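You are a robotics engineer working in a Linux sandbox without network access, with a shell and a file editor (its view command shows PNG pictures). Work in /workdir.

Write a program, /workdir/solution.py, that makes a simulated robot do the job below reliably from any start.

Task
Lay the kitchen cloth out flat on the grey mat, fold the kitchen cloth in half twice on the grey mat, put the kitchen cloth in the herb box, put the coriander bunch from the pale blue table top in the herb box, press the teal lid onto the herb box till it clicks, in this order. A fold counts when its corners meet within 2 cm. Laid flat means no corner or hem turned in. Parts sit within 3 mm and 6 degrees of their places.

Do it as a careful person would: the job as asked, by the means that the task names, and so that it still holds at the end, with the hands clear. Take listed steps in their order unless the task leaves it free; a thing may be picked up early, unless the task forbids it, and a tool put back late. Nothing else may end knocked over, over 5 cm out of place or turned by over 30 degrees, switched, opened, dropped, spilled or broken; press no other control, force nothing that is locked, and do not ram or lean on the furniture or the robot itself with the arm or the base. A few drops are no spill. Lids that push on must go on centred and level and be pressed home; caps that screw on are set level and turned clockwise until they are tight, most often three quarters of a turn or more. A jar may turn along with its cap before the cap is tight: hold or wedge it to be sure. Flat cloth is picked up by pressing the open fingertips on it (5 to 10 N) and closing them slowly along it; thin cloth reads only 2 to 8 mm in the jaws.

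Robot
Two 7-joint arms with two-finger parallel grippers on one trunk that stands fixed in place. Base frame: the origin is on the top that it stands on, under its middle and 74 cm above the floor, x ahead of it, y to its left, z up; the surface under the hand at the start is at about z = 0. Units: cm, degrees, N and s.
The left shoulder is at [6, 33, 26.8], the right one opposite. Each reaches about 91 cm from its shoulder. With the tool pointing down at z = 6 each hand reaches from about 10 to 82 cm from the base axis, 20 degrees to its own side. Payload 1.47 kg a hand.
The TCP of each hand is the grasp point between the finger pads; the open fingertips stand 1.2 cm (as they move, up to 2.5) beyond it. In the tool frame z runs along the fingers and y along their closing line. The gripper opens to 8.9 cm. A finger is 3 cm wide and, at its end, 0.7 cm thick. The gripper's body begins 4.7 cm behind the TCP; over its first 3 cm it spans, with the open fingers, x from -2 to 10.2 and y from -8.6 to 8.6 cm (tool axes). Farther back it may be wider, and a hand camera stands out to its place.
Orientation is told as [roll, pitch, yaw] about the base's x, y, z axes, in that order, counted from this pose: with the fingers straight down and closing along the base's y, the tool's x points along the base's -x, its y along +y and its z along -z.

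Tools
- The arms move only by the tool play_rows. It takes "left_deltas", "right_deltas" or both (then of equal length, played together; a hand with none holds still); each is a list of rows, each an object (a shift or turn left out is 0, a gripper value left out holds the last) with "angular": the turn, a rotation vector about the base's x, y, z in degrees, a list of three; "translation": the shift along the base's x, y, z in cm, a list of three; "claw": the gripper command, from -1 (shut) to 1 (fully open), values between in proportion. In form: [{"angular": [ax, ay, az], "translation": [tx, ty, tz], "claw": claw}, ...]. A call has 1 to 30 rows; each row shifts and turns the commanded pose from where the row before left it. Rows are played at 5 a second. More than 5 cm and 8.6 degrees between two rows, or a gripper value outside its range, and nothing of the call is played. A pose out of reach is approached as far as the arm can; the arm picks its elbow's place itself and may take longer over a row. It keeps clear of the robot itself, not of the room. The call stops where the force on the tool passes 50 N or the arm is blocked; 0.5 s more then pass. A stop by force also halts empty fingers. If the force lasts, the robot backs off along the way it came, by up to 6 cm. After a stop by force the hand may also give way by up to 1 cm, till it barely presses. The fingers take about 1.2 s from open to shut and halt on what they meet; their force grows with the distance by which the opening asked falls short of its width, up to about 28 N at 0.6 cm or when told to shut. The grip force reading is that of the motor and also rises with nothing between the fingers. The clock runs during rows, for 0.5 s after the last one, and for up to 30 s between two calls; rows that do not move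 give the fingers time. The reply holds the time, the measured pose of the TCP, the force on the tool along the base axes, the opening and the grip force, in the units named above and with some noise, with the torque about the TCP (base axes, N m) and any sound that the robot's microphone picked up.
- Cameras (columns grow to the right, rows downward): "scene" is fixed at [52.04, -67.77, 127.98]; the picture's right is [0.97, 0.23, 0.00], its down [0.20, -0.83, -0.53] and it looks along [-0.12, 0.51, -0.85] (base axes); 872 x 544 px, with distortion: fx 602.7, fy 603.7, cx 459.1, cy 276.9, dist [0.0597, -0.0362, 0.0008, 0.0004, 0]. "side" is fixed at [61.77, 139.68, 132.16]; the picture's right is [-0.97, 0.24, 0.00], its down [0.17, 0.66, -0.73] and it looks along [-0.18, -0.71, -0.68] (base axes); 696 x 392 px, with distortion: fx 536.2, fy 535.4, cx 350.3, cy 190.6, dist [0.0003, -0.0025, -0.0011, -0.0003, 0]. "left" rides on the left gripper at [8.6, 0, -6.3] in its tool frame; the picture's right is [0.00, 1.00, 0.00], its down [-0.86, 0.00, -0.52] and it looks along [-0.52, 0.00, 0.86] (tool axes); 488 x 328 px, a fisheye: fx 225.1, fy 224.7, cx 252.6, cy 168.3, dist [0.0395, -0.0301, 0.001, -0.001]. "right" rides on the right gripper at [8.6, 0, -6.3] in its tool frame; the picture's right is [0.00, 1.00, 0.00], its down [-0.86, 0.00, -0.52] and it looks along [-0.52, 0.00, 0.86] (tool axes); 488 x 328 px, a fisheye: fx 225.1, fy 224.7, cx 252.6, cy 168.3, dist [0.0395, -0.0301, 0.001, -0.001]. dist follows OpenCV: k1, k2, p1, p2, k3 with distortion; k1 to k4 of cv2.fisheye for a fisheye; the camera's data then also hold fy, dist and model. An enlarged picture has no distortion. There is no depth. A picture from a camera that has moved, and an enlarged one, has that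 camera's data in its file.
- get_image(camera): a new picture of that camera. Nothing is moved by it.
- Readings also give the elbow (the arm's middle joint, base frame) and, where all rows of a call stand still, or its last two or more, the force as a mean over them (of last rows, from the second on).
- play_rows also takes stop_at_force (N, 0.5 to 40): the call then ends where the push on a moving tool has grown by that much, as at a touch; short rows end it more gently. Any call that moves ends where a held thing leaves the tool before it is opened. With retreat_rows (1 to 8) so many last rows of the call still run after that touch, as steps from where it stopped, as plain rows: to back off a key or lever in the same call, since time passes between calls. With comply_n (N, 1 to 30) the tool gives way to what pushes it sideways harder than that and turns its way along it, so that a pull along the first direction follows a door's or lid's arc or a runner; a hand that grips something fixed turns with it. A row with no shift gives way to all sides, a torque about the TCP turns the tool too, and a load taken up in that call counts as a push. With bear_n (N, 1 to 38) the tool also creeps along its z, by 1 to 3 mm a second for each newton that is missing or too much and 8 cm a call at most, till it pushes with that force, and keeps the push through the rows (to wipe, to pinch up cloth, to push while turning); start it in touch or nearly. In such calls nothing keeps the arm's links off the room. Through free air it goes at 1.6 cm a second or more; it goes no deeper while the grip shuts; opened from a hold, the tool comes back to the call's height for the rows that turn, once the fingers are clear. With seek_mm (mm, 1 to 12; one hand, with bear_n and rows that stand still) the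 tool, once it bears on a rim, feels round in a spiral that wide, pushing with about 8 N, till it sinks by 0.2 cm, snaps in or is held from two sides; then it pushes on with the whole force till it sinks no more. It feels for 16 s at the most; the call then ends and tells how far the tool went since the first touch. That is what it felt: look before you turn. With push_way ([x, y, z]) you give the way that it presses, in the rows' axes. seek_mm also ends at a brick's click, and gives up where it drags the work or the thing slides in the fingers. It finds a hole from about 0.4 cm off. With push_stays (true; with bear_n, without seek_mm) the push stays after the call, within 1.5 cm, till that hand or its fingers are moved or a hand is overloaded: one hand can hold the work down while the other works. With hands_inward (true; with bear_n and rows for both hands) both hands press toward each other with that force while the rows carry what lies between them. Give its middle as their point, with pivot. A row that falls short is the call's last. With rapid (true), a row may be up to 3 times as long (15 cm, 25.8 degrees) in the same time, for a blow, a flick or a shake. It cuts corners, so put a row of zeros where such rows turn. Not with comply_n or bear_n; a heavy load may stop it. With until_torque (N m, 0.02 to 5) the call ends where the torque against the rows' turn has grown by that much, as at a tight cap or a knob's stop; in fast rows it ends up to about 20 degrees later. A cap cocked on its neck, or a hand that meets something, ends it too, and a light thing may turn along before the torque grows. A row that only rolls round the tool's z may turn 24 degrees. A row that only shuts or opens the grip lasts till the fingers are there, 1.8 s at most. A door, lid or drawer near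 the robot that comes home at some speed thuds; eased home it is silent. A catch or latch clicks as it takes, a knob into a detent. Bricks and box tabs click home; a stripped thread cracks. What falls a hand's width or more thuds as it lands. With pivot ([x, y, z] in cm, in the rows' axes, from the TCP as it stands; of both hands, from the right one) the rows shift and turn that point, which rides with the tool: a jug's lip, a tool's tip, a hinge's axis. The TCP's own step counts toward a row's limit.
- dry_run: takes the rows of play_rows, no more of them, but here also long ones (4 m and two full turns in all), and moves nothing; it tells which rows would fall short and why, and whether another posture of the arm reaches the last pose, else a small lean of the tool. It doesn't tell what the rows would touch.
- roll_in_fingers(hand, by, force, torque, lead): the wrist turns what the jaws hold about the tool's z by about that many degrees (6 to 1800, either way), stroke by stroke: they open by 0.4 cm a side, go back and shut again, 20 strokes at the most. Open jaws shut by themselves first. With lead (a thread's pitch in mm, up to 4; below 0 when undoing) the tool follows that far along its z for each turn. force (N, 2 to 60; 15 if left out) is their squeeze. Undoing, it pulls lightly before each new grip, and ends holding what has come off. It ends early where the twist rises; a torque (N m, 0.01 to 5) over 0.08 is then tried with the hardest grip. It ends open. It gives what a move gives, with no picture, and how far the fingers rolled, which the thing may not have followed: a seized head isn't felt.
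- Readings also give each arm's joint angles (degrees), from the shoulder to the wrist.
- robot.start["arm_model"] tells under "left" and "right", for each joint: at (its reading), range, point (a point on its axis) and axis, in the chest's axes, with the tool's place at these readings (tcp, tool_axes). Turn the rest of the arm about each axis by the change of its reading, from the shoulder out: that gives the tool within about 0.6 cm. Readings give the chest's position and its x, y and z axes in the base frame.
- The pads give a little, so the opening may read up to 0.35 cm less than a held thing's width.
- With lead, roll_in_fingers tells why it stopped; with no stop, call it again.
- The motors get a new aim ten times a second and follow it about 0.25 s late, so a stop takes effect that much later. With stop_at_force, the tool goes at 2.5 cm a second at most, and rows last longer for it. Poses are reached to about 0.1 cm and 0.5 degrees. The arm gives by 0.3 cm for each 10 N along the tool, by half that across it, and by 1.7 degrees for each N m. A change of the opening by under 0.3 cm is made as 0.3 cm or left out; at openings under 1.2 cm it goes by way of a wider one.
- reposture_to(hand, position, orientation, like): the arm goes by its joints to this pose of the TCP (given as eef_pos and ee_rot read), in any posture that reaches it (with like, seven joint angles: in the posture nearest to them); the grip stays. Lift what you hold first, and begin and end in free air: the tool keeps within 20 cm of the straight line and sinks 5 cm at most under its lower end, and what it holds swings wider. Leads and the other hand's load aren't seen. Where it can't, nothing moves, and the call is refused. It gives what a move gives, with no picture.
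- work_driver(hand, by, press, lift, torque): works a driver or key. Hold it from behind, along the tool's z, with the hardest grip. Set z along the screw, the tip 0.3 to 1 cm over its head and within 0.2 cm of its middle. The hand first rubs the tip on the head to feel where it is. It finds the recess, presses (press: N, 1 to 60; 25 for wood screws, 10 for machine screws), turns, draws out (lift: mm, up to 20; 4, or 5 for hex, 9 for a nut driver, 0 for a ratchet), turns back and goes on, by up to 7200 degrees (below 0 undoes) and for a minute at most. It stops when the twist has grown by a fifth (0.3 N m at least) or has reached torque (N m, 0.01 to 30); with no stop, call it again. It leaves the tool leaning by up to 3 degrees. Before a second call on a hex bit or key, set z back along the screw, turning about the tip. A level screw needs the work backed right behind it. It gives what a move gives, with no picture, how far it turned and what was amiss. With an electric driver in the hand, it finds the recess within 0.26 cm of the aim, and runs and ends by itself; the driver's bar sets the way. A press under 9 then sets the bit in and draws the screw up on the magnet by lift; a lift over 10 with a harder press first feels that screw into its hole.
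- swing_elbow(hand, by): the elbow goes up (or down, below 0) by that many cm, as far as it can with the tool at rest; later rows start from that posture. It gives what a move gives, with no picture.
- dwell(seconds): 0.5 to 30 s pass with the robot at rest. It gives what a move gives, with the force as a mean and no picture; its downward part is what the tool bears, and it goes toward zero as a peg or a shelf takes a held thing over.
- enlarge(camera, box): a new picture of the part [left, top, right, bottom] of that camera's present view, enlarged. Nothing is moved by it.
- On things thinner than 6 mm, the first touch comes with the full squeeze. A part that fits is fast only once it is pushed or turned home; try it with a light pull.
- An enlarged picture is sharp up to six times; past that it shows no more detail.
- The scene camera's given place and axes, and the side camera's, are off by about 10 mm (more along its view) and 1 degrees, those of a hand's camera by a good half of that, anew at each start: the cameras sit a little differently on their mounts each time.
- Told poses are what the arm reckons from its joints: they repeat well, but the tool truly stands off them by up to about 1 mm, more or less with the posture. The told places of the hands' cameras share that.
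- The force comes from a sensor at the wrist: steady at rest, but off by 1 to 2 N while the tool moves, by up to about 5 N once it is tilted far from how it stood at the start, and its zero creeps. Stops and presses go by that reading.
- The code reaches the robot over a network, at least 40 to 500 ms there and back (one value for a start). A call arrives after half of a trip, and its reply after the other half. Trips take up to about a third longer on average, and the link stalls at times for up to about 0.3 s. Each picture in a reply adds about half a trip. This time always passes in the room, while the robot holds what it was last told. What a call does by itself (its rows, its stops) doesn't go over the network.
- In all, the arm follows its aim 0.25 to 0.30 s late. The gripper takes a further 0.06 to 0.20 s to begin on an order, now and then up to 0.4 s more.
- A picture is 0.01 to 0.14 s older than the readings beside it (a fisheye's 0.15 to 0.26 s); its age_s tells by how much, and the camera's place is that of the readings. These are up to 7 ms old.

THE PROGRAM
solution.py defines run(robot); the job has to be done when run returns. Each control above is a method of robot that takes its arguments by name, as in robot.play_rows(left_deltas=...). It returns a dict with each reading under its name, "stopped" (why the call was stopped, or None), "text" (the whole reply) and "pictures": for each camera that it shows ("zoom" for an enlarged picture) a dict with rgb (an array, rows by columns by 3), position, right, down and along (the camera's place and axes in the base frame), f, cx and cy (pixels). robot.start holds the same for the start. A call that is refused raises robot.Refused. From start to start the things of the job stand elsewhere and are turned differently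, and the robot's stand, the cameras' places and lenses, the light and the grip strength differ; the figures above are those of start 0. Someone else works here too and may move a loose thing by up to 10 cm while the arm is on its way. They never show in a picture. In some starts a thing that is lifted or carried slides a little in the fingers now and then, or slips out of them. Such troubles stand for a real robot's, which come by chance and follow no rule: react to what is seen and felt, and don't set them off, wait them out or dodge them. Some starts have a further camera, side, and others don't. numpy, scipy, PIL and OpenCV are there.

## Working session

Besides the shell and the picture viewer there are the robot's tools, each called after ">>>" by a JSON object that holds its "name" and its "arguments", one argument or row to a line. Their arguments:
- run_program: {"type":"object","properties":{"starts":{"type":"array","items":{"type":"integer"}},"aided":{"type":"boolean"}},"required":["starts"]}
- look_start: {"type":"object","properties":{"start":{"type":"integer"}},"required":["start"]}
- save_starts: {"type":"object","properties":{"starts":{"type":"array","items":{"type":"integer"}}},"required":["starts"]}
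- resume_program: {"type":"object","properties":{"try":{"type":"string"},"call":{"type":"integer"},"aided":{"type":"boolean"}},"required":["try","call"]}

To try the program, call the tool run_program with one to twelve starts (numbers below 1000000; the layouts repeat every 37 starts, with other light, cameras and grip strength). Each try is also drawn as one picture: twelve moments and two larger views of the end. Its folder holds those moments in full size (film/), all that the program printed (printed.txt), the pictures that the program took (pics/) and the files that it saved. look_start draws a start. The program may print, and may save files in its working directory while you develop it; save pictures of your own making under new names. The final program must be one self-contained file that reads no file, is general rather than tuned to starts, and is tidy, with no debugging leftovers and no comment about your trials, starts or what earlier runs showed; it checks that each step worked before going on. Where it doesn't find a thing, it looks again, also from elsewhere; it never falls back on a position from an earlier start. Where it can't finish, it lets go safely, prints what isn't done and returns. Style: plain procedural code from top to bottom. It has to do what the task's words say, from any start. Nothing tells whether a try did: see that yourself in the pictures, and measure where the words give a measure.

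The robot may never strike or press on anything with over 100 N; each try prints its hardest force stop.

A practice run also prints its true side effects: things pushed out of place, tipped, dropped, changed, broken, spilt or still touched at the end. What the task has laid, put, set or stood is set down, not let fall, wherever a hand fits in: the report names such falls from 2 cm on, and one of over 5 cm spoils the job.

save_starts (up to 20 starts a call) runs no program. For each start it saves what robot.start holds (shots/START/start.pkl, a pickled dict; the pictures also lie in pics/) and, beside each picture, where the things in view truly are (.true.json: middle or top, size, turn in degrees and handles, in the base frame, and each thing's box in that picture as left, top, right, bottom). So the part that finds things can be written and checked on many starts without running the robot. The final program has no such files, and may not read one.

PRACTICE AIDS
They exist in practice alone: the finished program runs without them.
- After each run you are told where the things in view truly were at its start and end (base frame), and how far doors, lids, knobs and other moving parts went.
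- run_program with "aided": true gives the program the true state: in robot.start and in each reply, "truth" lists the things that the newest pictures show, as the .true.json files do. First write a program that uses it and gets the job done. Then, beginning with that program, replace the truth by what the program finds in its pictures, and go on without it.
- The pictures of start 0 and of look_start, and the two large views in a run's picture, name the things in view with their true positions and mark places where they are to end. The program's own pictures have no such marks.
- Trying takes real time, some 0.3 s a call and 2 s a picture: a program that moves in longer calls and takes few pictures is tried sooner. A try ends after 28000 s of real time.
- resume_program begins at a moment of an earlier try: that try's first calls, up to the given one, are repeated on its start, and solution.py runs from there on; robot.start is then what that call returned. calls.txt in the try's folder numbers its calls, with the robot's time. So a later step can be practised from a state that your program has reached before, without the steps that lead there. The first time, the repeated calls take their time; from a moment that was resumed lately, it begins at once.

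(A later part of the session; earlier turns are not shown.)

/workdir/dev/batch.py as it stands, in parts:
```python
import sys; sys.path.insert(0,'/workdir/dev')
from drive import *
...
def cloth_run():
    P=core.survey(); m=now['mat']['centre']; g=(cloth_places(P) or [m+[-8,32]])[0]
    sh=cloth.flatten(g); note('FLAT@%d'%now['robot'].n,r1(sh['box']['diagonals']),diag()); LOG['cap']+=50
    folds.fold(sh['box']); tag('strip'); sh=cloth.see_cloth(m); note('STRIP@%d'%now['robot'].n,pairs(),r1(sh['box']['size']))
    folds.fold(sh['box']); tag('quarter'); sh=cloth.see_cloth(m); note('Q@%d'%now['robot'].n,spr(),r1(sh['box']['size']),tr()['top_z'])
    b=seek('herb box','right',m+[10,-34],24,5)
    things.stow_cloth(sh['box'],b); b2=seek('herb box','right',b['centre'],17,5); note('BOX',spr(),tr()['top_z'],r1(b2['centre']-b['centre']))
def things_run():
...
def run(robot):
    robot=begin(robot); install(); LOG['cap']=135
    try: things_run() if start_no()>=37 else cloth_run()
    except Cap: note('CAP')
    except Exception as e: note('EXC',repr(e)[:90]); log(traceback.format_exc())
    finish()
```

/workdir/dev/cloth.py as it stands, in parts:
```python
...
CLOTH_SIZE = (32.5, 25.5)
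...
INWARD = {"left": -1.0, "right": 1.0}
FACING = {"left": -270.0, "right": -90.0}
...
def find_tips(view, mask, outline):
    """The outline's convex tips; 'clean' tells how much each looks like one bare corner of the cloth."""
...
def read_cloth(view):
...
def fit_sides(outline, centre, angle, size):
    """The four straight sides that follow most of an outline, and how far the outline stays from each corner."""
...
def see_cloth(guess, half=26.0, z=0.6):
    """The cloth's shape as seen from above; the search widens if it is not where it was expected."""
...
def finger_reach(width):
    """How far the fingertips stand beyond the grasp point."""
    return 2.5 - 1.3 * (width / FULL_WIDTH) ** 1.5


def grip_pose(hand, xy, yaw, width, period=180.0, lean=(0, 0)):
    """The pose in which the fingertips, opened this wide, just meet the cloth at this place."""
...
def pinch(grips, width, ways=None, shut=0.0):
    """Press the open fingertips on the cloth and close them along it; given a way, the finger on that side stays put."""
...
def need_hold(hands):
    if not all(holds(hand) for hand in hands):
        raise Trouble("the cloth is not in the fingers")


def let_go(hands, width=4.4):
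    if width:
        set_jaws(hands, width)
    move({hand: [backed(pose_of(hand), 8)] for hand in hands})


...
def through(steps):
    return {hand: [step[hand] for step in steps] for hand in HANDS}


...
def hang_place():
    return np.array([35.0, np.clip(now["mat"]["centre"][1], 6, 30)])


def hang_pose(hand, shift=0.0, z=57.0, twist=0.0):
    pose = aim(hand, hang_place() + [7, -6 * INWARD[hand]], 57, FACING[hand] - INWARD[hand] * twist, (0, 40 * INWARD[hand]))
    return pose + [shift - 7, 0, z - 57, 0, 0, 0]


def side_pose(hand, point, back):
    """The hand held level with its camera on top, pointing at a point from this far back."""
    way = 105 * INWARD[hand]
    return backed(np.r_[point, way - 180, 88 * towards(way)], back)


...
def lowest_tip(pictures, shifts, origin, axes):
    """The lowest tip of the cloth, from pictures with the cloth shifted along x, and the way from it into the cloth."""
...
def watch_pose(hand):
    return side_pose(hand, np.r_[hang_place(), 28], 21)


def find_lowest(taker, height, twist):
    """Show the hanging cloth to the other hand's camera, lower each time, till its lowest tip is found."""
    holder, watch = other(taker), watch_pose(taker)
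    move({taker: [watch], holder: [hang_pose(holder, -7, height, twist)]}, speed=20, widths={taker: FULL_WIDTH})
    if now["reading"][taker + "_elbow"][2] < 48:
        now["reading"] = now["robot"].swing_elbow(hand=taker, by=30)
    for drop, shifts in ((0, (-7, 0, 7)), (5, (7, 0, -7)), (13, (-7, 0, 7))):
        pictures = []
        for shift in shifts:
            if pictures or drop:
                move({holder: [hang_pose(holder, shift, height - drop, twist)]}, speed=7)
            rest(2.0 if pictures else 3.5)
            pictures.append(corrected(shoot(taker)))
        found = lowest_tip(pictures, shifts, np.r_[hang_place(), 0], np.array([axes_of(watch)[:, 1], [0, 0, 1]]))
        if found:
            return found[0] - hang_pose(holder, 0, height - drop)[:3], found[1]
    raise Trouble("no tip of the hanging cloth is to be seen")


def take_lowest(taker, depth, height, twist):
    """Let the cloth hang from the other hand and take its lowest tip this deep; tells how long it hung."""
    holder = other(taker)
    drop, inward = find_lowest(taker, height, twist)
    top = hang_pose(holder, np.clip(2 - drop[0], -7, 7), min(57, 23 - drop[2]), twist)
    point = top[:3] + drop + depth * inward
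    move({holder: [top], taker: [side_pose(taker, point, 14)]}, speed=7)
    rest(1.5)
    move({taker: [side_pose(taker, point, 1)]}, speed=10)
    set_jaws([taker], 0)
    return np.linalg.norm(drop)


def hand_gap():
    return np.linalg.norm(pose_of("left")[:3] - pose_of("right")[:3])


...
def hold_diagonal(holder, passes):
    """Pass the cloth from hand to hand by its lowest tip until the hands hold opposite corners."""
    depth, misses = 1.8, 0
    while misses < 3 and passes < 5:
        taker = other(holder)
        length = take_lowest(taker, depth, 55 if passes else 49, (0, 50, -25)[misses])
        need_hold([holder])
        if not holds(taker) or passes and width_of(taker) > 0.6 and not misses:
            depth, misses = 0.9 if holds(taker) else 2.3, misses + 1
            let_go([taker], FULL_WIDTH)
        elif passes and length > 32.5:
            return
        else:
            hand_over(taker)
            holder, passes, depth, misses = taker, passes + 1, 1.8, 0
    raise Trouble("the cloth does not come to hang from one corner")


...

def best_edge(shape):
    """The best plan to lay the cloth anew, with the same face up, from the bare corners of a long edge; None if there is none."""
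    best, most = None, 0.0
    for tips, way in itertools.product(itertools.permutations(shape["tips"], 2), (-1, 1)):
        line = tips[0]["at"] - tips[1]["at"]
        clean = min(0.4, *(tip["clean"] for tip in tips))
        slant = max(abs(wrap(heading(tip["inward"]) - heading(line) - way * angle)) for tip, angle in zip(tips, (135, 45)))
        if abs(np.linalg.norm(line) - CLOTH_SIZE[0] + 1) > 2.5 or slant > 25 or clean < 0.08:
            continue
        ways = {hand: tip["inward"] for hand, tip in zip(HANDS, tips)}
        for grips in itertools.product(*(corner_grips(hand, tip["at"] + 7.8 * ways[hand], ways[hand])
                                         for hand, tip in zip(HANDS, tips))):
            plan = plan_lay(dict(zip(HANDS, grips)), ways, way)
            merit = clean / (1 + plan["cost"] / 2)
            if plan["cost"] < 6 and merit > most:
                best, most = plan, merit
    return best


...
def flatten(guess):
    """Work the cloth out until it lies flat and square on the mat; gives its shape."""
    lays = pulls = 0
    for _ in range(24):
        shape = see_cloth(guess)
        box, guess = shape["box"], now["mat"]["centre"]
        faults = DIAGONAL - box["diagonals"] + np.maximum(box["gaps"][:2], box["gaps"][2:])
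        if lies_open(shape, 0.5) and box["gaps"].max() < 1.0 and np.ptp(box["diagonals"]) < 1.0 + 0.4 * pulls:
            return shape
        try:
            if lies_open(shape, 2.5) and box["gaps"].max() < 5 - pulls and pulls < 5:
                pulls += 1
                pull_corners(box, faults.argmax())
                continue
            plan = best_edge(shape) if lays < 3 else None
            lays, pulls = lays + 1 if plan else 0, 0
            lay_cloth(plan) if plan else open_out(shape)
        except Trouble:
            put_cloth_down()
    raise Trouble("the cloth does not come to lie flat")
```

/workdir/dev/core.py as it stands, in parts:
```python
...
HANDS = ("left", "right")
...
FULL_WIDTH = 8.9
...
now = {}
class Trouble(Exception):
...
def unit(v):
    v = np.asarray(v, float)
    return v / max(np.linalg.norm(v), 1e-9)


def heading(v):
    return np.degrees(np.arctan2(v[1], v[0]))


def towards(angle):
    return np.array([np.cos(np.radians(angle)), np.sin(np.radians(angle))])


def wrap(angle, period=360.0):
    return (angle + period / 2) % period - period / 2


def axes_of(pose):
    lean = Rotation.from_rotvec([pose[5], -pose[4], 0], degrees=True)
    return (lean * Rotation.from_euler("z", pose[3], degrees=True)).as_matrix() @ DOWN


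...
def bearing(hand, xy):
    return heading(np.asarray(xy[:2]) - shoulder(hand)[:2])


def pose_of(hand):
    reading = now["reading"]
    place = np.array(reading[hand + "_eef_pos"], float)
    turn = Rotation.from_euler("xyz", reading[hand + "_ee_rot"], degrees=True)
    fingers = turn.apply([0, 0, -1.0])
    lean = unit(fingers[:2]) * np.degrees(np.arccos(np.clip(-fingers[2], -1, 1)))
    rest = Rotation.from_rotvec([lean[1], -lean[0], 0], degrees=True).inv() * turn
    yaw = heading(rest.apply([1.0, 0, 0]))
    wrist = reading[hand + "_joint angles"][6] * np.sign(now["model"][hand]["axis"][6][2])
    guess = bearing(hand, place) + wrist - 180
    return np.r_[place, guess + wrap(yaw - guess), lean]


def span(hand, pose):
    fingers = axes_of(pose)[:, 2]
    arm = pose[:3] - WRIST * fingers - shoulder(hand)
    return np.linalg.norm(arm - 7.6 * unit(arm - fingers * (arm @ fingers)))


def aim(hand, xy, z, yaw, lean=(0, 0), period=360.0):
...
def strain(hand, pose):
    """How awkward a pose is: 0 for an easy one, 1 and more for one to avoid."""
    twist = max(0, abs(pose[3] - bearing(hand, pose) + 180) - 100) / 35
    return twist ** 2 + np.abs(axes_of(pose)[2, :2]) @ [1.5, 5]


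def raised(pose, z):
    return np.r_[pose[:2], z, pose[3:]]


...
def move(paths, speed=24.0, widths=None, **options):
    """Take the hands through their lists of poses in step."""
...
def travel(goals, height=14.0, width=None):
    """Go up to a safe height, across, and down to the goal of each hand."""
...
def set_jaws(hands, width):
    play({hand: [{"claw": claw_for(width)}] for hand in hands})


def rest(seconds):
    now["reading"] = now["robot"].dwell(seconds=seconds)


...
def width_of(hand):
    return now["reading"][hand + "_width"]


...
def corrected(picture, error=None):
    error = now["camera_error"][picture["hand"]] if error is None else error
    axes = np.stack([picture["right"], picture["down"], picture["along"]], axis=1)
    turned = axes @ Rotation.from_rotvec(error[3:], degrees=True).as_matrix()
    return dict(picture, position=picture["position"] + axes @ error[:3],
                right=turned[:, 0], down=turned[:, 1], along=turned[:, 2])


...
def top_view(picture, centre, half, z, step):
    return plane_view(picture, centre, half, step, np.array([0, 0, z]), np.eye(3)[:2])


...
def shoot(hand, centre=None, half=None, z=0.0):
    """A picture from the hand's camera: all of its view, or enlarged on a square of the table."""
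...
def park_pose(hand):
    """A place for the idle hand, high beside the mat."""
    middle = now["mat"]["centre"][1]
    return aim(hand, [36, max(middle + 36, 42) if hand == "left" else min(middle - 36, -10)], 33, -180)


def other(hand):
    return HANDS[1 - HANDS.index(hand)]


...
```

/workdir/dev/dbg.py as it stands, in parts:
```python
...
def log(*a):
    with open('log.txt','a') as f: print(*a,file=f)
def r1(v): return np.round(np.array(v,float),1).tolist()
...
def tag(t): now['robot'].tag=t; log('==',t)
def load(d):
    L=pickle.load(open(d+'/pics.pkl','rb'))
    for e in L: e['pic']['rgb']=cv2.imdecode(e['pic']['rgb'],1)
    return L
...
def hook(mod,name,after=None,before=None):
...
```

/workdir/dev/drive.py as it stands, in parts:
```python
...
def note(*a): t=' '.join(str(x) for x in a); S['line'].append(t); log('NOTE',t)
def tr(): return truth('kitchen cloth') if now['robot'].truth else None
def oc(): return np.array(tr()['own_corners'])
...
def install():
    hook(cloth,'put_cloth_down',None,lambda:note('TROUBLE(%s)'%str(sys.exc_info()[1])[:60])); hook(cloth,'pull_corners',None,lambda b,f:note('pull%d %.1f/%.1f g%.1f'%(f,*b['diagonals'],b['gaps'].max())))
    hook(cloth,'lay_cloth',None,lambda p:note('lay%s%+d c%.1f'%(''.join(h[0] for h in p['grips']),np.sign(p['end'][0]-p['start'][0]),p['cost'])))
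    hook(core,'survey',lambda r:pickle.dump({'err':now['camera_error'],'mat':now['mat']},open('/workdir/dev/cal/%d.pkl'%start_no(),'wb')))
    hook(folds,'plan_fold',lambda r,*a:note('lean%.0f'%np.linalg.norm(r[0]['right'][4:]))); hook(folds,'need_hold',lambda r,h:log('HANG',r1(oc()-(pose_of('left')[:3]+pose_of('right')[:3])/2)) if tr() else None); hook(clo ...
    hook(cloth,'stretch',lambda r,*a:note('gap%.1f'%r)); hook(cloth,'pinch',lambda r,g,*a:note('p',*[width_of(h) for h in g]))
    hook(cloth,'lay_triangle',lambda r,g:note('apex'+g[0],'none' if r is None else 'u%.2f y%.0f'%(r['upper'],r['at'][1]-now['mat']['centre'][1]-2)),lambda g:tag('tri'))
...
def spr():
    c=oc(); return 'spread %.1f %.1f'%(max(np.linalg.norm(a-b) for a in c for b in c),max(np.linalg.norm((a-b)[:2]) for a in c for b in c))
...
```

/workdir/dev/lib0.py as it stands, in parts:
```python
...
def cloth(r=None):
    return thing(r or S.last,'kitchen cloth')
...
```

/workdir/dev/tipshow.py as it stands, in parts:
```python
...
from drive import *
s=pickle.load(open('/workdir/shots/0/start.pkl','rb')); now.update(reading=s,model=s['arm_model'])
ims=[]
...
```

View /tmp/m.png

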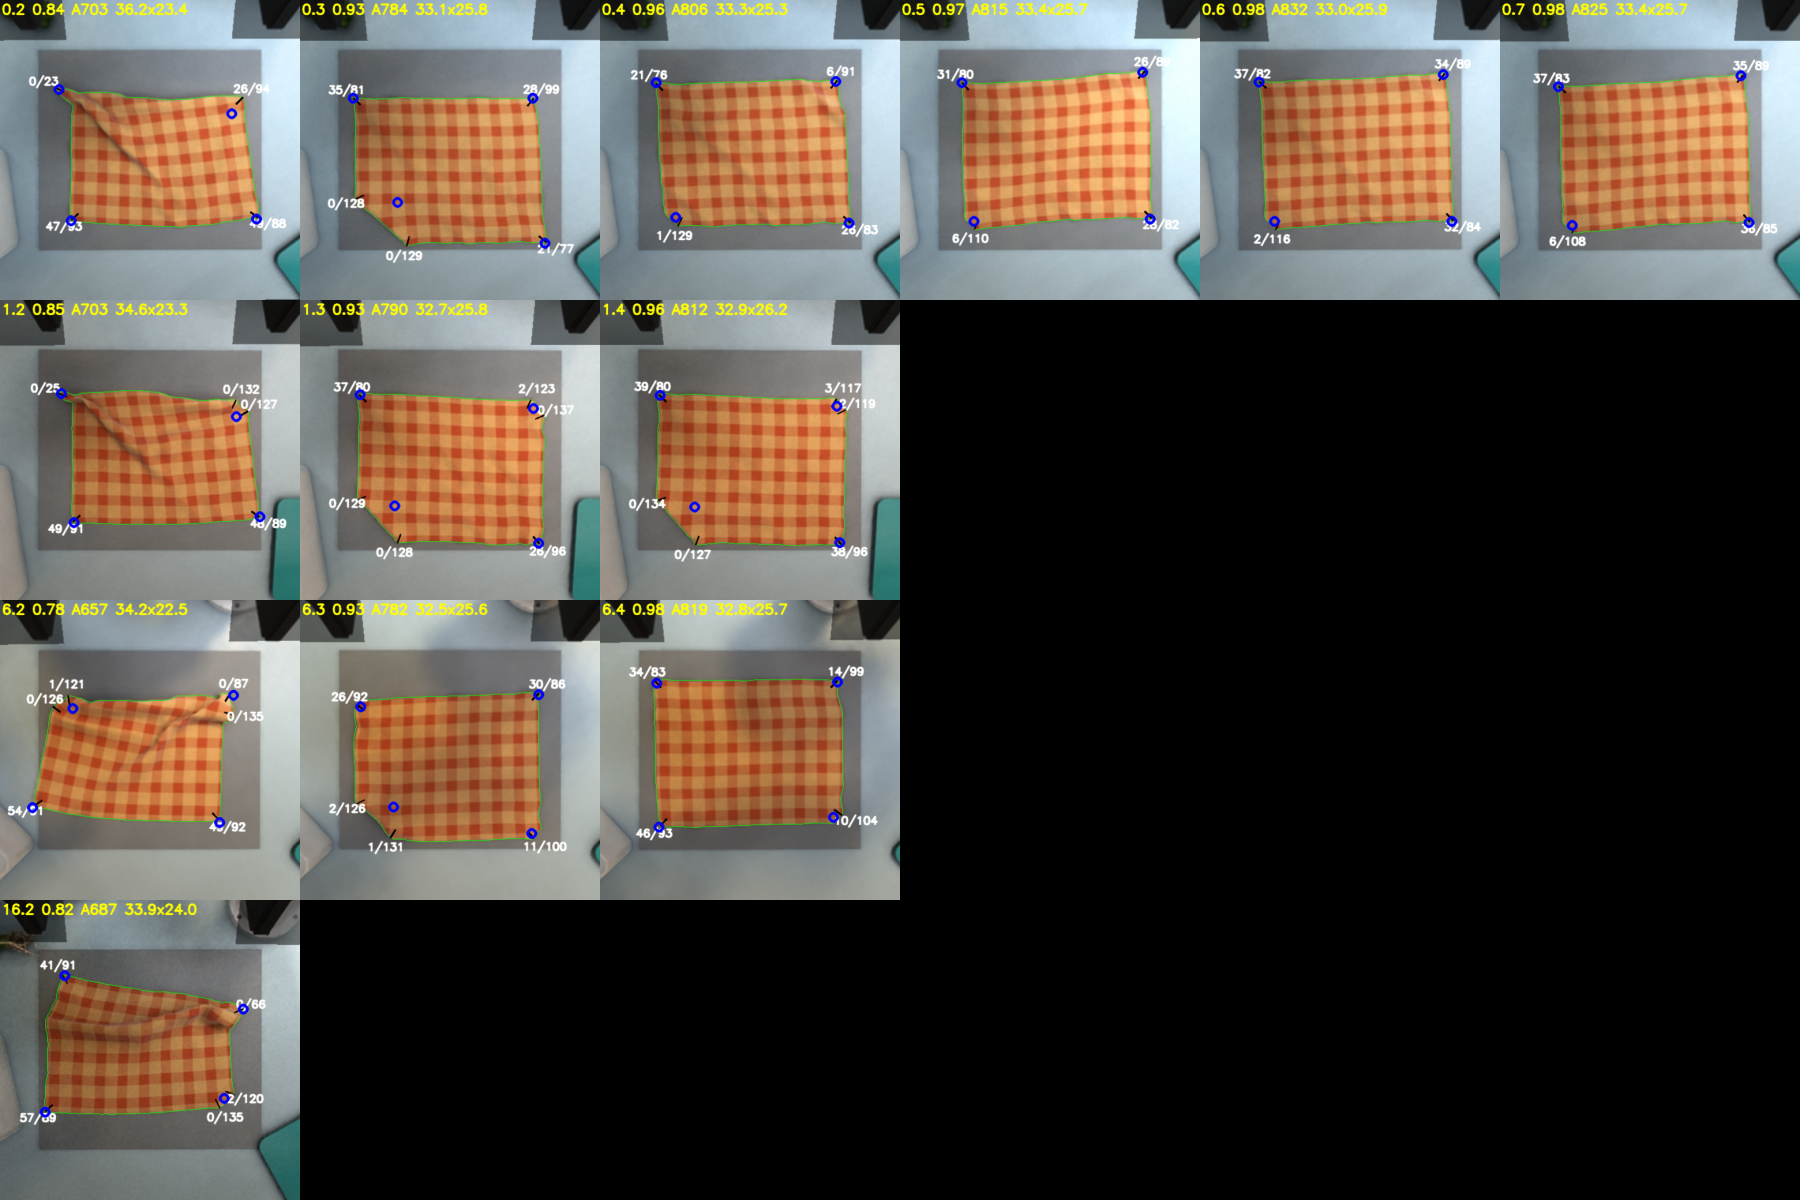

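```bash
cd /workdir/dev; cp cloth.py cloth_v5.py; cp folds.py folds_v1.py; python - <<'E'
import re
s=open('core.py').read()
old=s[s.index('def pose_of(hand):'):s.index('def span(hand, pose):')]
new='''def yaw_and_lean(turn):
    fingers = turn.apply([0, 0, -1.0])
    lean = unit(fingers[:2]) * np.degrees(np.arccos(np.clip(-fingers[2], -1, 1)))
    upright = Rotation.from_rotvec([lean[1], -lean[0], 0], degrees=True).inv() * turn
    return heading(upright.apply([1.0, 0, 0])), lean


def pose_of(hand):
    reading = now["reading"]
    place = np.array(reading[hand + "_eef_pos"], float)
    yaw, lean = yaw_and_lean(Rotation.from_euler("xyz", reading[hand + "_ee_rot"], degrees=True))
    wrist = reading[hand + "_joint angles"][6] * np.sign(now["model"][hand]["axis"][6][2])
    guess = bearing(hand, place) + wrist - 180
    return np.r_[place, guess + wrap(yaw - guess), lean]


'''
open('core.py','w').write(s.replace(old,new))
s=open('cloth.py').read()
old=s[s.index('def find_lowest(taker, height, twist):'):s.index('def hand_gap():')]
new='''def find_lowest(taker, height, twist):
    """Show the hanging cloth to the other hand's camera, in other ways if need be, till its lowest tip is found."""
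    holder, watch = other(taker), watch_pose(taker)
    move({taker: [watch], holder: [hang_pose(holder, -7, height, twist)]}, speed=20, widths={taker: FULL_WIDTH})
    if now["reading"][taker + "_elbow"][2] < 48:
        now["reading"] = now["robot"].swing_elbow(hand=taker, by=30)
    for drop, turn, shifts in ((0, twist, (-7, 0, 7)), (0, (twist + 60) % 70 - 25, (7, 0, -7)), (9, twist, (-7, 0, 7))):
        pictures = []
        for shift in shifts:
            if pictures or drop or turn != twist:
                move({holder: [hang_pose(holder, shift, height - drop, turn)]}, speed=7)
            rest(2.0 if pictures else 3.5)
            pictures.append(corrected(shoot(taker)))
        found = lowest_tip(pictures, shifts, np.r_[hang_place(), 0], np.array([axes_of(watch)[:, 1], [0, 0, 1]]))
        if found:
            return found[0] - hang_pose(holder, 0, height - drop)[:3], found[1], turn
    raise Trouble("no tip of the hanging cloth is to be seen")


def take_lowest(taker, depth, height, twist):
    """Let the cloth hang from the other hand and take its lowest tip this deep; tells how long it hung."""
    holder = other(taker)
    drop, inward, twist = find_lowest(taker, height, twist)
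    top = hang_pose(holder, np.clip(2 - drop[0], -7, 7), min(57, 23 - drop[2]), twist)
    point = top[:3] + drop + depth * inward
    move({holder: [top], taker: [side_pose(taker, point, 14)]}, speed=7)
    rest(1.5)
    move({taker: [side_pose(taker, point, 1)]}, speed=10)
    set_jaws([taker], 0)
    return np.linalg.norm(drop)


'''
s=s.replace(old,new).replace("55 if passes else 49, (0, 50, -25)[misses])","57 if passes else 50, (0, 40, -20)[misses])")
s=s.replace('''def best_edge(shape):''','''def implied_tips(shape):
    """Tips at the corners that the sides of a nearly open cloth point to, which stand in for corners that are turned in."""
    box = shape["box"]
    if shape["area"] < 0.75 * np.prod(CLOTH_SIZE):
        return []
    outline = np.vstack([np.linspace(a, b, int(10 * np.linalg.norm(b - a)), endpoint=False)
                         for a, b in zip(box["corners"], np.roll(box["corners"], -1, axis=0))])
    tips = find_tips(shape["view"], shape["mask"], outline)
    gaps = [np.linalg.norm(shape["outline"] - tip["at"], axis=1).min() for tip in tips]
    return [dict(tip, clean=0.6 * tip["clean"] * np.exp(-(gap / 3) ** 2)) for tip, gap in zip(tips, gaps)]


def best_edge(shape):''').replace('itertools.permutations(shape["tips"], 2), (-1, 1))','itertools.permutations(shape["tips"] + implied_tips(shape), 2), (-1, 1))')
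s=s.replace('''box["gaps"].max() < 5 - pulls and pulls < 5:''','''box["gaps"].max() < (3.0, 2.0, 1.0, 1.0, 0)[pulls]:''').replace('plan = best_edge(shape) if lays < 3 else None','plan = best_edge(shape) if lays < 6 else None')
open('cloth.py','w').write(s)
E
cat > folds.py <<'E'
from cloth import *


def tip_pose(hand, xy, z, yaw, lean=0.0, roll=0.0):
    """The shut fingertips at this place; the hand leans along its closing line and rolls about it."""
    pose = aim(hand, xy, z + 2.5, *yaw_and_lean(Rotation.from_euler("ZXY", [yaw, lean, roll], degrees=True)))
    pose[:3] = np.r_[xy, z] - finger_reach(0) * axes_of(pose)[:, 2]
    return pose


def fold_lengthwise(box):
    """Pinch up both ends of the long middle line and trail the two hanging halves down on to the mat, one on the other."""
    turn, gap, hang = wrap(box["angle"] - 90, 180), box["size"][0] - 3.2, box["size"][1] / 2 - 2.2
    start = now["mat"]["centre"] * [0, 1] + [17, 0]

    def both(middle, z, turn=0.0, lean=0.0):
        return {hand: tip_pose(hand, middle - INWARD[hand] * (gap - 0.3) / 2 * towards(90 + turn), z, FACING[hand] + turn,
                               -INWARD[hand] * lean) for hand in HANDS}

    pinch({hand: grip_pose(hand, box["centre"] - INWARD[hand] * gap / 2 * towards(90 + turn), FACING[hand] + turn, 4.4, 360)
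           for hand in HANDS}, 4.4)
    move(through([both(box["centre"], hang + 5, turn), both(start, hang + 4, 0, 30)]), speed=12)
    rest(1)
    need_hold(HANDS)
    slope = ((1, hang + 1.3, 30), (19, hang - 1.5, 25), (25, 4, 25), (28, 1.3, 35))
    move(through([both(start + [run, 0], z, 0, lean) for run, z, lean in slope]), speed=14)
    let_go(HANDS, 1.5)


def fold_across(box):
    """Pinch up both layers at the middle of the fold and brush the hanging halves along the mat before laying them down."""
    turn = wrap(box["angle"] - 90, 180)
    place = box["centre"] + (box["size"][1] / 2 - 2.2) * towards(turn)
    start = now["mat"]["centre"] + [7, -16]
    pinch({"left": grip_pose("left", place, turn - 180, FULL_WIDTH, 360)}, FULL_WIDTH)
    move({"left": [tip_pose("left", place, 20, turn - 180, 0, 25), tip_pose("left", start, 19, -180, 30, 25)]}, speed=10)
    rest(1)
    need_hold(["left"])
    slope = ((1, 16.6, 30), (22, 13.4, 30), (28.5, 4.5, 35), (32, 1.8, 50))
    move({"left": [tip_pose("left", start + [0, run], z, -180, lean, 25) for run, z, lean in slope]}, speed=14)
    let_go(["left"], 2.0)
E
cat > things.py <<'E'
from folds import *

BOX_SIZE = (22.6, 17.6)
BOX_Z = 7.0
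LID_SIZE = (23.0, 18.0)


def stow_cloth(piece, box):
    """Gather the folded cloth from its last fold and set it down in the box with its corners trailing."""
    inward = -towards(90 + wrap(piece["angle"] - 90, 180))
    place = piece["centre"] + (FULL_WIDTH - 0.6 - piece["size"][0] / 2) * inward
    plans = []
    for hand, turn, flip in itertools.product(HANDS, (90, -90), (0, 180)):
        way = towards(box["angle"] + flip)
        grip = grip_pose(hand, place, heading(inward) + turn, FULL_WIDTH, 360)
        path = [tip_pose(hand, box["centre"] - run * way, z, heading(way) + turn) for run, z in ((-7, 18), (-7, 9), (-2, 5), (0, 2))]
        plans.append((strain(hand, grip) + strain(hand, path[-1]) + abs(grip[3] - path[0][3]) / 400, hand, grip, path, way))
    _, hand, grip, path, way = min(plans, key=lambda plan: plan[0])
    travel({other(hand): park_pose(other(hand))})
    pinch({hand: grip}, FULL_WIDTH, {hand: inward})
    move({hand: [raised(grip, 20), path[0]]}, speed=14)
    rest(1)
    need_hold([hand])
    move({hand: path[1:]}, speed=8)
    move({hand: [path[-1] - [*(2.5 * way), 1.2, 0, 0, 0]]}, speed=3, widths={hand: 5.5})
    let_go([hand], None)
E
python - <<'E'
s=open('drive.py').read()
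s=s.replace("hook(folds,'plan_fold',lambda r,*a:note('lean%.0f'%np.linalg.norm(r[0]['right'][4:]))); hook(folds,'need_hold',lambda r,h:log('HANG',r1(oc()-(pose_of('left')[:3]+pose_of('right')[:3])/2)) if tr() else None);","hook(folds,'need_hold',lambda r,h:log('HANG',r1(oc()-np.mean([pose_of(k)[:3] for k in h],0)),[width_of(k) for k in h]) if tr() else None);")
open('drive.py','w').write(s)
s=open('batch.py').read()
s=s.replace("folds.fold(sh['box']); tag('strip')","folds.fold_lengthwise(sh['box']); tag('strip')").replace("folds.fold(sh['box']); tag('quarter'); sh=cloth.see_cloth(m); note('Q@%d'%now['robot'].n,spr(),","folds.fold_across(sh['box']); tag('quarter'); sh=cloth.see_cloth(m+[3,8],16); note('Q@%d'%now['robot'].n,spr(),r1(oc()-oc().mean(0)),").replace("LOG['cap']+=50","LOG['cap']=now['robot'].n+50").replace("LOG['cap']=135","LOG['cap']=190")
s=s.replace("note('BOX',spr(),","note('BOX',spr(),r1(oc()-oc().mean(0)),")
open('batch.py','w').write(s)
E
cat > /tmp/t2.py <<'E'
import sys; sys.path.insert(0,'/workdir/dev')
from drive import *
s=pickle.load(open('/workdir/shots/0/start.pkl','rb')); now.update(reading=s,model=s['arm_model'])
for my in (-2,8,18,28,38):
  print(my)
  for x,z,l in ((17,14.5,30),(18,11.8,30),(36,9,25),(45,1.3,35)):
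    P={h:tip_pose(h,np.array([x,my-INWARD[h]*14.5]),z,FACING[h],-INWARD[h]*l) for h in HANDS}; print('  ',[(r1(p),round(span(h,p))) for h,p in P.items()])
  print('  F2',[ (r1(p[3:]),round(span('left',p))) for p in [tip_pose('left',np.array([43.4,my-16+r]),z,-180,l,25) for r,z,l in((0,19,30),(11,15,30),(22,13.4,30),(32,1.8,50))]])
for st,k in ((1,3),(16,1),(1,1)):
    L=[e for e in load('/workdir/runs/099_start%d'%st) if e['camera']=='left' and e['pic'].get('model')!='fisheye' and e['n']>20 and e['tag']!='tri' or e['tag']=='tri' and e['pic']['rgb'].shape and e['camera']=='left' and abs(e['reading']['left_ee_rot'][2])>170]
    now['mat']=pickle.load(open('/workdir/dev/cal/%d.pkl'%st,'rb'))['mat']; e=L[k]; now['camera_error']=e['err']
    sh=read_cloth(top_view(corrected(dict(e['pic'],hand='left')),now['mat']['centre'],26,.6,.12)); sh['box']=fit_sides(sh['outline'],sh['centre'],sh['angle'],sh['size'])
    p=best_edge(sh); print(st,e['n'],sh['area'],[(r1(t['at']),round(t['clean'],2)) for t in implied_tips(sh)],p and (r1(p['start']),p['cost']))
E
python /tmp/t2.py
```

```text
-2
   [([18.2, 12.5, 16.7, -270.0, -30.0, -0.0], 29), ([18.2, -16.5, 16.7, -90.0, -30.0, -0.0], 27)]
   [([19.2, 12.5, 14.0, -270.0, -30.0, -0.0], 28), ([19.2, -16.5, 14.0, -90.0, -30.0, -0.0], 26)]
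   [([37.1, 12.5, 11.3, -270.0, -25.0, -0.0], 40), ([37.1, -16.5, 11.3, -90.0, -25.0, -0.0], 39)]
   [([46.4, 12.5, 3.3, -270.0, -35.0, -0.0], 52), ([46.4, -16.5, 3.3, -90.0, -35.0, -0.0], 51)]
  F2 [([-173.2, 26.1, -28.0], 42), ([-173.2, 26.1, -28.0], 32), ([-173.2, 26.1, -28.0], 25), ([-168.2, 28.3, -46.4], 22)]
8
   [([18.2, 22.5, 16.7, -270.0, -30.0, -0.0], 25), ([18.2, -6.5, 16.7, -90.0, -30.0, -0.0], 32)]
   [([19.2, 22.5, 14.0, -270.0, -30.0, -0.0], 24), ([19.2, -6.5, 14.0, -90.0, -30.0, -0.0], 32)]
   [([37.1, 22.5, 11.3, -270.0, -25.0, -0.0], 37), ([37.1, -6.5, 11.3, -90.0, -25.0, -0.0], 43)]
   [([46.4, 22.5, 3.3, -270.0, -35.0, -0.0], 49), ([46.4, -6.5, 3.3, -90.0, -35.0, -0.0], 54)]
  F2 [([-173.2, 26.1, -28.0], 34), ([-173.2, 26.1, -28.0], 26), ([-173.2, 26.1, -28.0], 21), ([-168.2, 28.3, -46.4], 22)]
18
   [([18.2, 32.5, 16.7, -270.0, -30.0, -0.0], 23), ([18.2, 3.5, 16.7, -90.0, -30.0, -0.0], 39)]
   [([19.2, 32.5, 14.0, -270.0, -30.0, -0.0], 23), ([19.2, 3.5, 14.0, -90.0, -30.0, -0.0], 39)]
   [([37.1, 32.5, 11.3, -270.0, -25.0, -0.0], 36), ([37.1, 3.5, 11.3, -90.0, -25.0, -0.0], 49)]
   [([46.4, 32.5, 3.3, -270.0, -35.0, -0.0], 48), ([46.4, 3.5, 3.3, -90.0, -35.0, -0.0], 59)]
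  F2 [([-173.2, 26.1, -28.0], 27), ([-173.2, 26.1, -28.0], 21), ([-173.2, 26.1, -28.0], 20), ([-168.2, 28.3, -46.4], 26)]
28
   [([18.2, 42.5, 16.7, -270.0, -30.0, -0.0], 25), ([18.2, 13.5, 16.7, -90.0, -30.0, -0.0], 47)]
   [([19.2, 42.5, 14.0, -270.0, -30.0, -0.0], 24), ([19.2, 13.5, 14.0, -90.0, -30.0, -0.0], 47)]
   [([37.1, 42.5, 11.3, -270.0, -25.0, -0.0], 37), ([37.1, 13.5, 11.3, -90.0, -25.0, -0.0], 56)]
   [([46.4, 42.5, 3.3, -270.0, -35.0, -0.0], 49), ([46.3, 13.3, 3.4, -90.0, -30.5, 5.4], 62)]
  F2 [([-173.2, 26.1, -28.0], 23), ([-173.2, 26.1, -28.0], 20), ([-173.2, 26.1, -28.0], 23), ([-168.2, 28.3, -46.4], 33)]
38
   [([18.2, 52.5, 16.7, -270.0, -30.0, -0.0], 28), ([18.2, 23.5, 16.7, -90.0, -30.0, -0.0], 56)]
   [([19.2, 52.5, 14.0, -270.0, -30.0, -0.0], 28), ([19.2, 23.5, 14.0, -90.0, -30.0, -0.0], 55)]
   [([37.1, 52.5, 11.3, -270.0, -25.0, -0.0], 40), ([37.0, 23.3, 11.3, -90.0, -22.7, 4.4], 61)]
   [([46.4, 52.5, 3.3, -270.0, -35.0, -0.0], 52), ([45.9, 22.7, 3.5, -90.0, -21.9, 18.9], 61)]
  F2 [([-173.2, 26.1, -28.0], 22), ([-173.2, 26.1, -28.0], 23), ([-173.2, 26.1, -28.0], 28), ([-168.2, 28.3, -46.4], 41)]Traceback (most recent call last):
  File "/tmp/t2.py", line 11, in <module>
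    now['mat']=pickle.load(open('/workdir/dev/cal/%d.pkl'%st,'rb'))['mat']; e=L[k]; now['camera_error']=e['err']
                                                                              ~^^^
IndexError: list index out of range
```

```bash
cd /workdir; sed -i 's/start = now\["mat"\]\["centre"\] + \[7, -16\]/start = np.minimum(now["mat"]["centre"] + [10, -16], [43.5, np.inf])/' dev/folds.py; cat > /tmp/t2.py <<'E'
import sys; sys.path.insert(0,'/workdir/dev')
from drive import *
s=pickle.load(open('/workdir/shots/0/start.pkl','rb')); now.update(reading=s,model=s['arm_model'])
for st in (1,16,0):
  now['mat']=pickle.load(open('/workdir/dev/cal/%d.pkl'%st,'rb'))['mat']
  for e in load('/workdir/runs/099_start%d'%st):
    if e['camera']!='left' or e['pic'].get('model')=='fisheye' or e['n']<30: continue
    now['camera_error']=e['err']
    sh=read_cloth(top_view(corrected(dict(e['pic'],hand='left')),now['mat']['centre'],26,.6,.12))
    if not sh or sh['area']<600: continue
    sh['box']=fit_sides(sh['outline'],sh['centre'],sh['angle'],sh['size'])
    p=best_edge(sh); print(st,e['n'],round(sh['area']),[(r1(t['at']),float(round(t['clean'],2))) for t in implied_tips(sh)],p and (r1(p['start']),round(p['cost'],1)))
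E
python /tmp/t2.py; cp dev/batch.py solution.py
```

```text
1 74 703 [([28.0, 24.7], 0.13), ([25.9, -5.7], 0.07), ([49.4, -5.6], 0.26), ([48.9, 27.0], 0.25)] ([17.4, 7.9], np.float64(0.0))
1 89 791 [([28.0, 24.2], 0.2), ([26.5, -7.9], 0.22), ([52.0, -8.2], 0.04), ([52.9, 24.0], 0.22)] ([58.4, 7.9], np.float64(0.0))
1 96 813 [([27.7, 24.7], 0.22), ([26.7, -8.0], 0.24), ([52.5, -8.3], 0.04), ([52.9, 24.1], 0.23)] ([58.4, 7.9], np.float64(0.0))
16 110 687 [([23.1, 26.9], 0.17), ([18.5, -4.2], 0.15), ([42.7, -5.5], 0.29), ([41.7, 27.1], 0.19)] ([12.4, 12.9], np.float64(0.0))
0 75 703 [([27.3, 24.2], 0.15), ([26.4, -5.6], 0.0), ([49.2, -5.7], 0.25), ([49.7, 27.1], 0.22)] ([17.4, 8.1], np.float64(0.0))
0 89 785 [([27.4, 23.1], 0.2), ([27.4, -8.5], 0.23), ([52.7, -8.1], 0.0), ([52.5, 24.6], 0.15)] ([58.4, 8.1], np.float64(0.0))
0 104 806 [([24.1, 24.2], 0.03), ([25.0, -8.3], 0.14), ([49.7, -6.7], 0.14), ([49.1, 25.6], 0.14)] ([17.4, 8.1], np.float64(0.0))
0 111 815 [([22.8, 25.2], 0.12), ([25.2, -7.2], 0.2), ([50.0, -6.8], 0.22), ([47.8, 25.7], 0.21)] ([58.4, 8.1], np.float64(0.3))
0 118 832 [([23.1, 25.0], 0.18), ([24.7, -7.6], 0.24), ([50.0, -6.5], 0.25), ([48.5, 26.1], 0.2)] ([58.4, 8.1], np.float64(0.2))
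0 131 826 [([23.4, 24.7], 0.16), ([25.6, -7.7], 0.24), ([50.8, -7.0], 0.21), ([48.5, 25.6], 0.24)] ([58.4, 8.1], np.float64(0.1))
```

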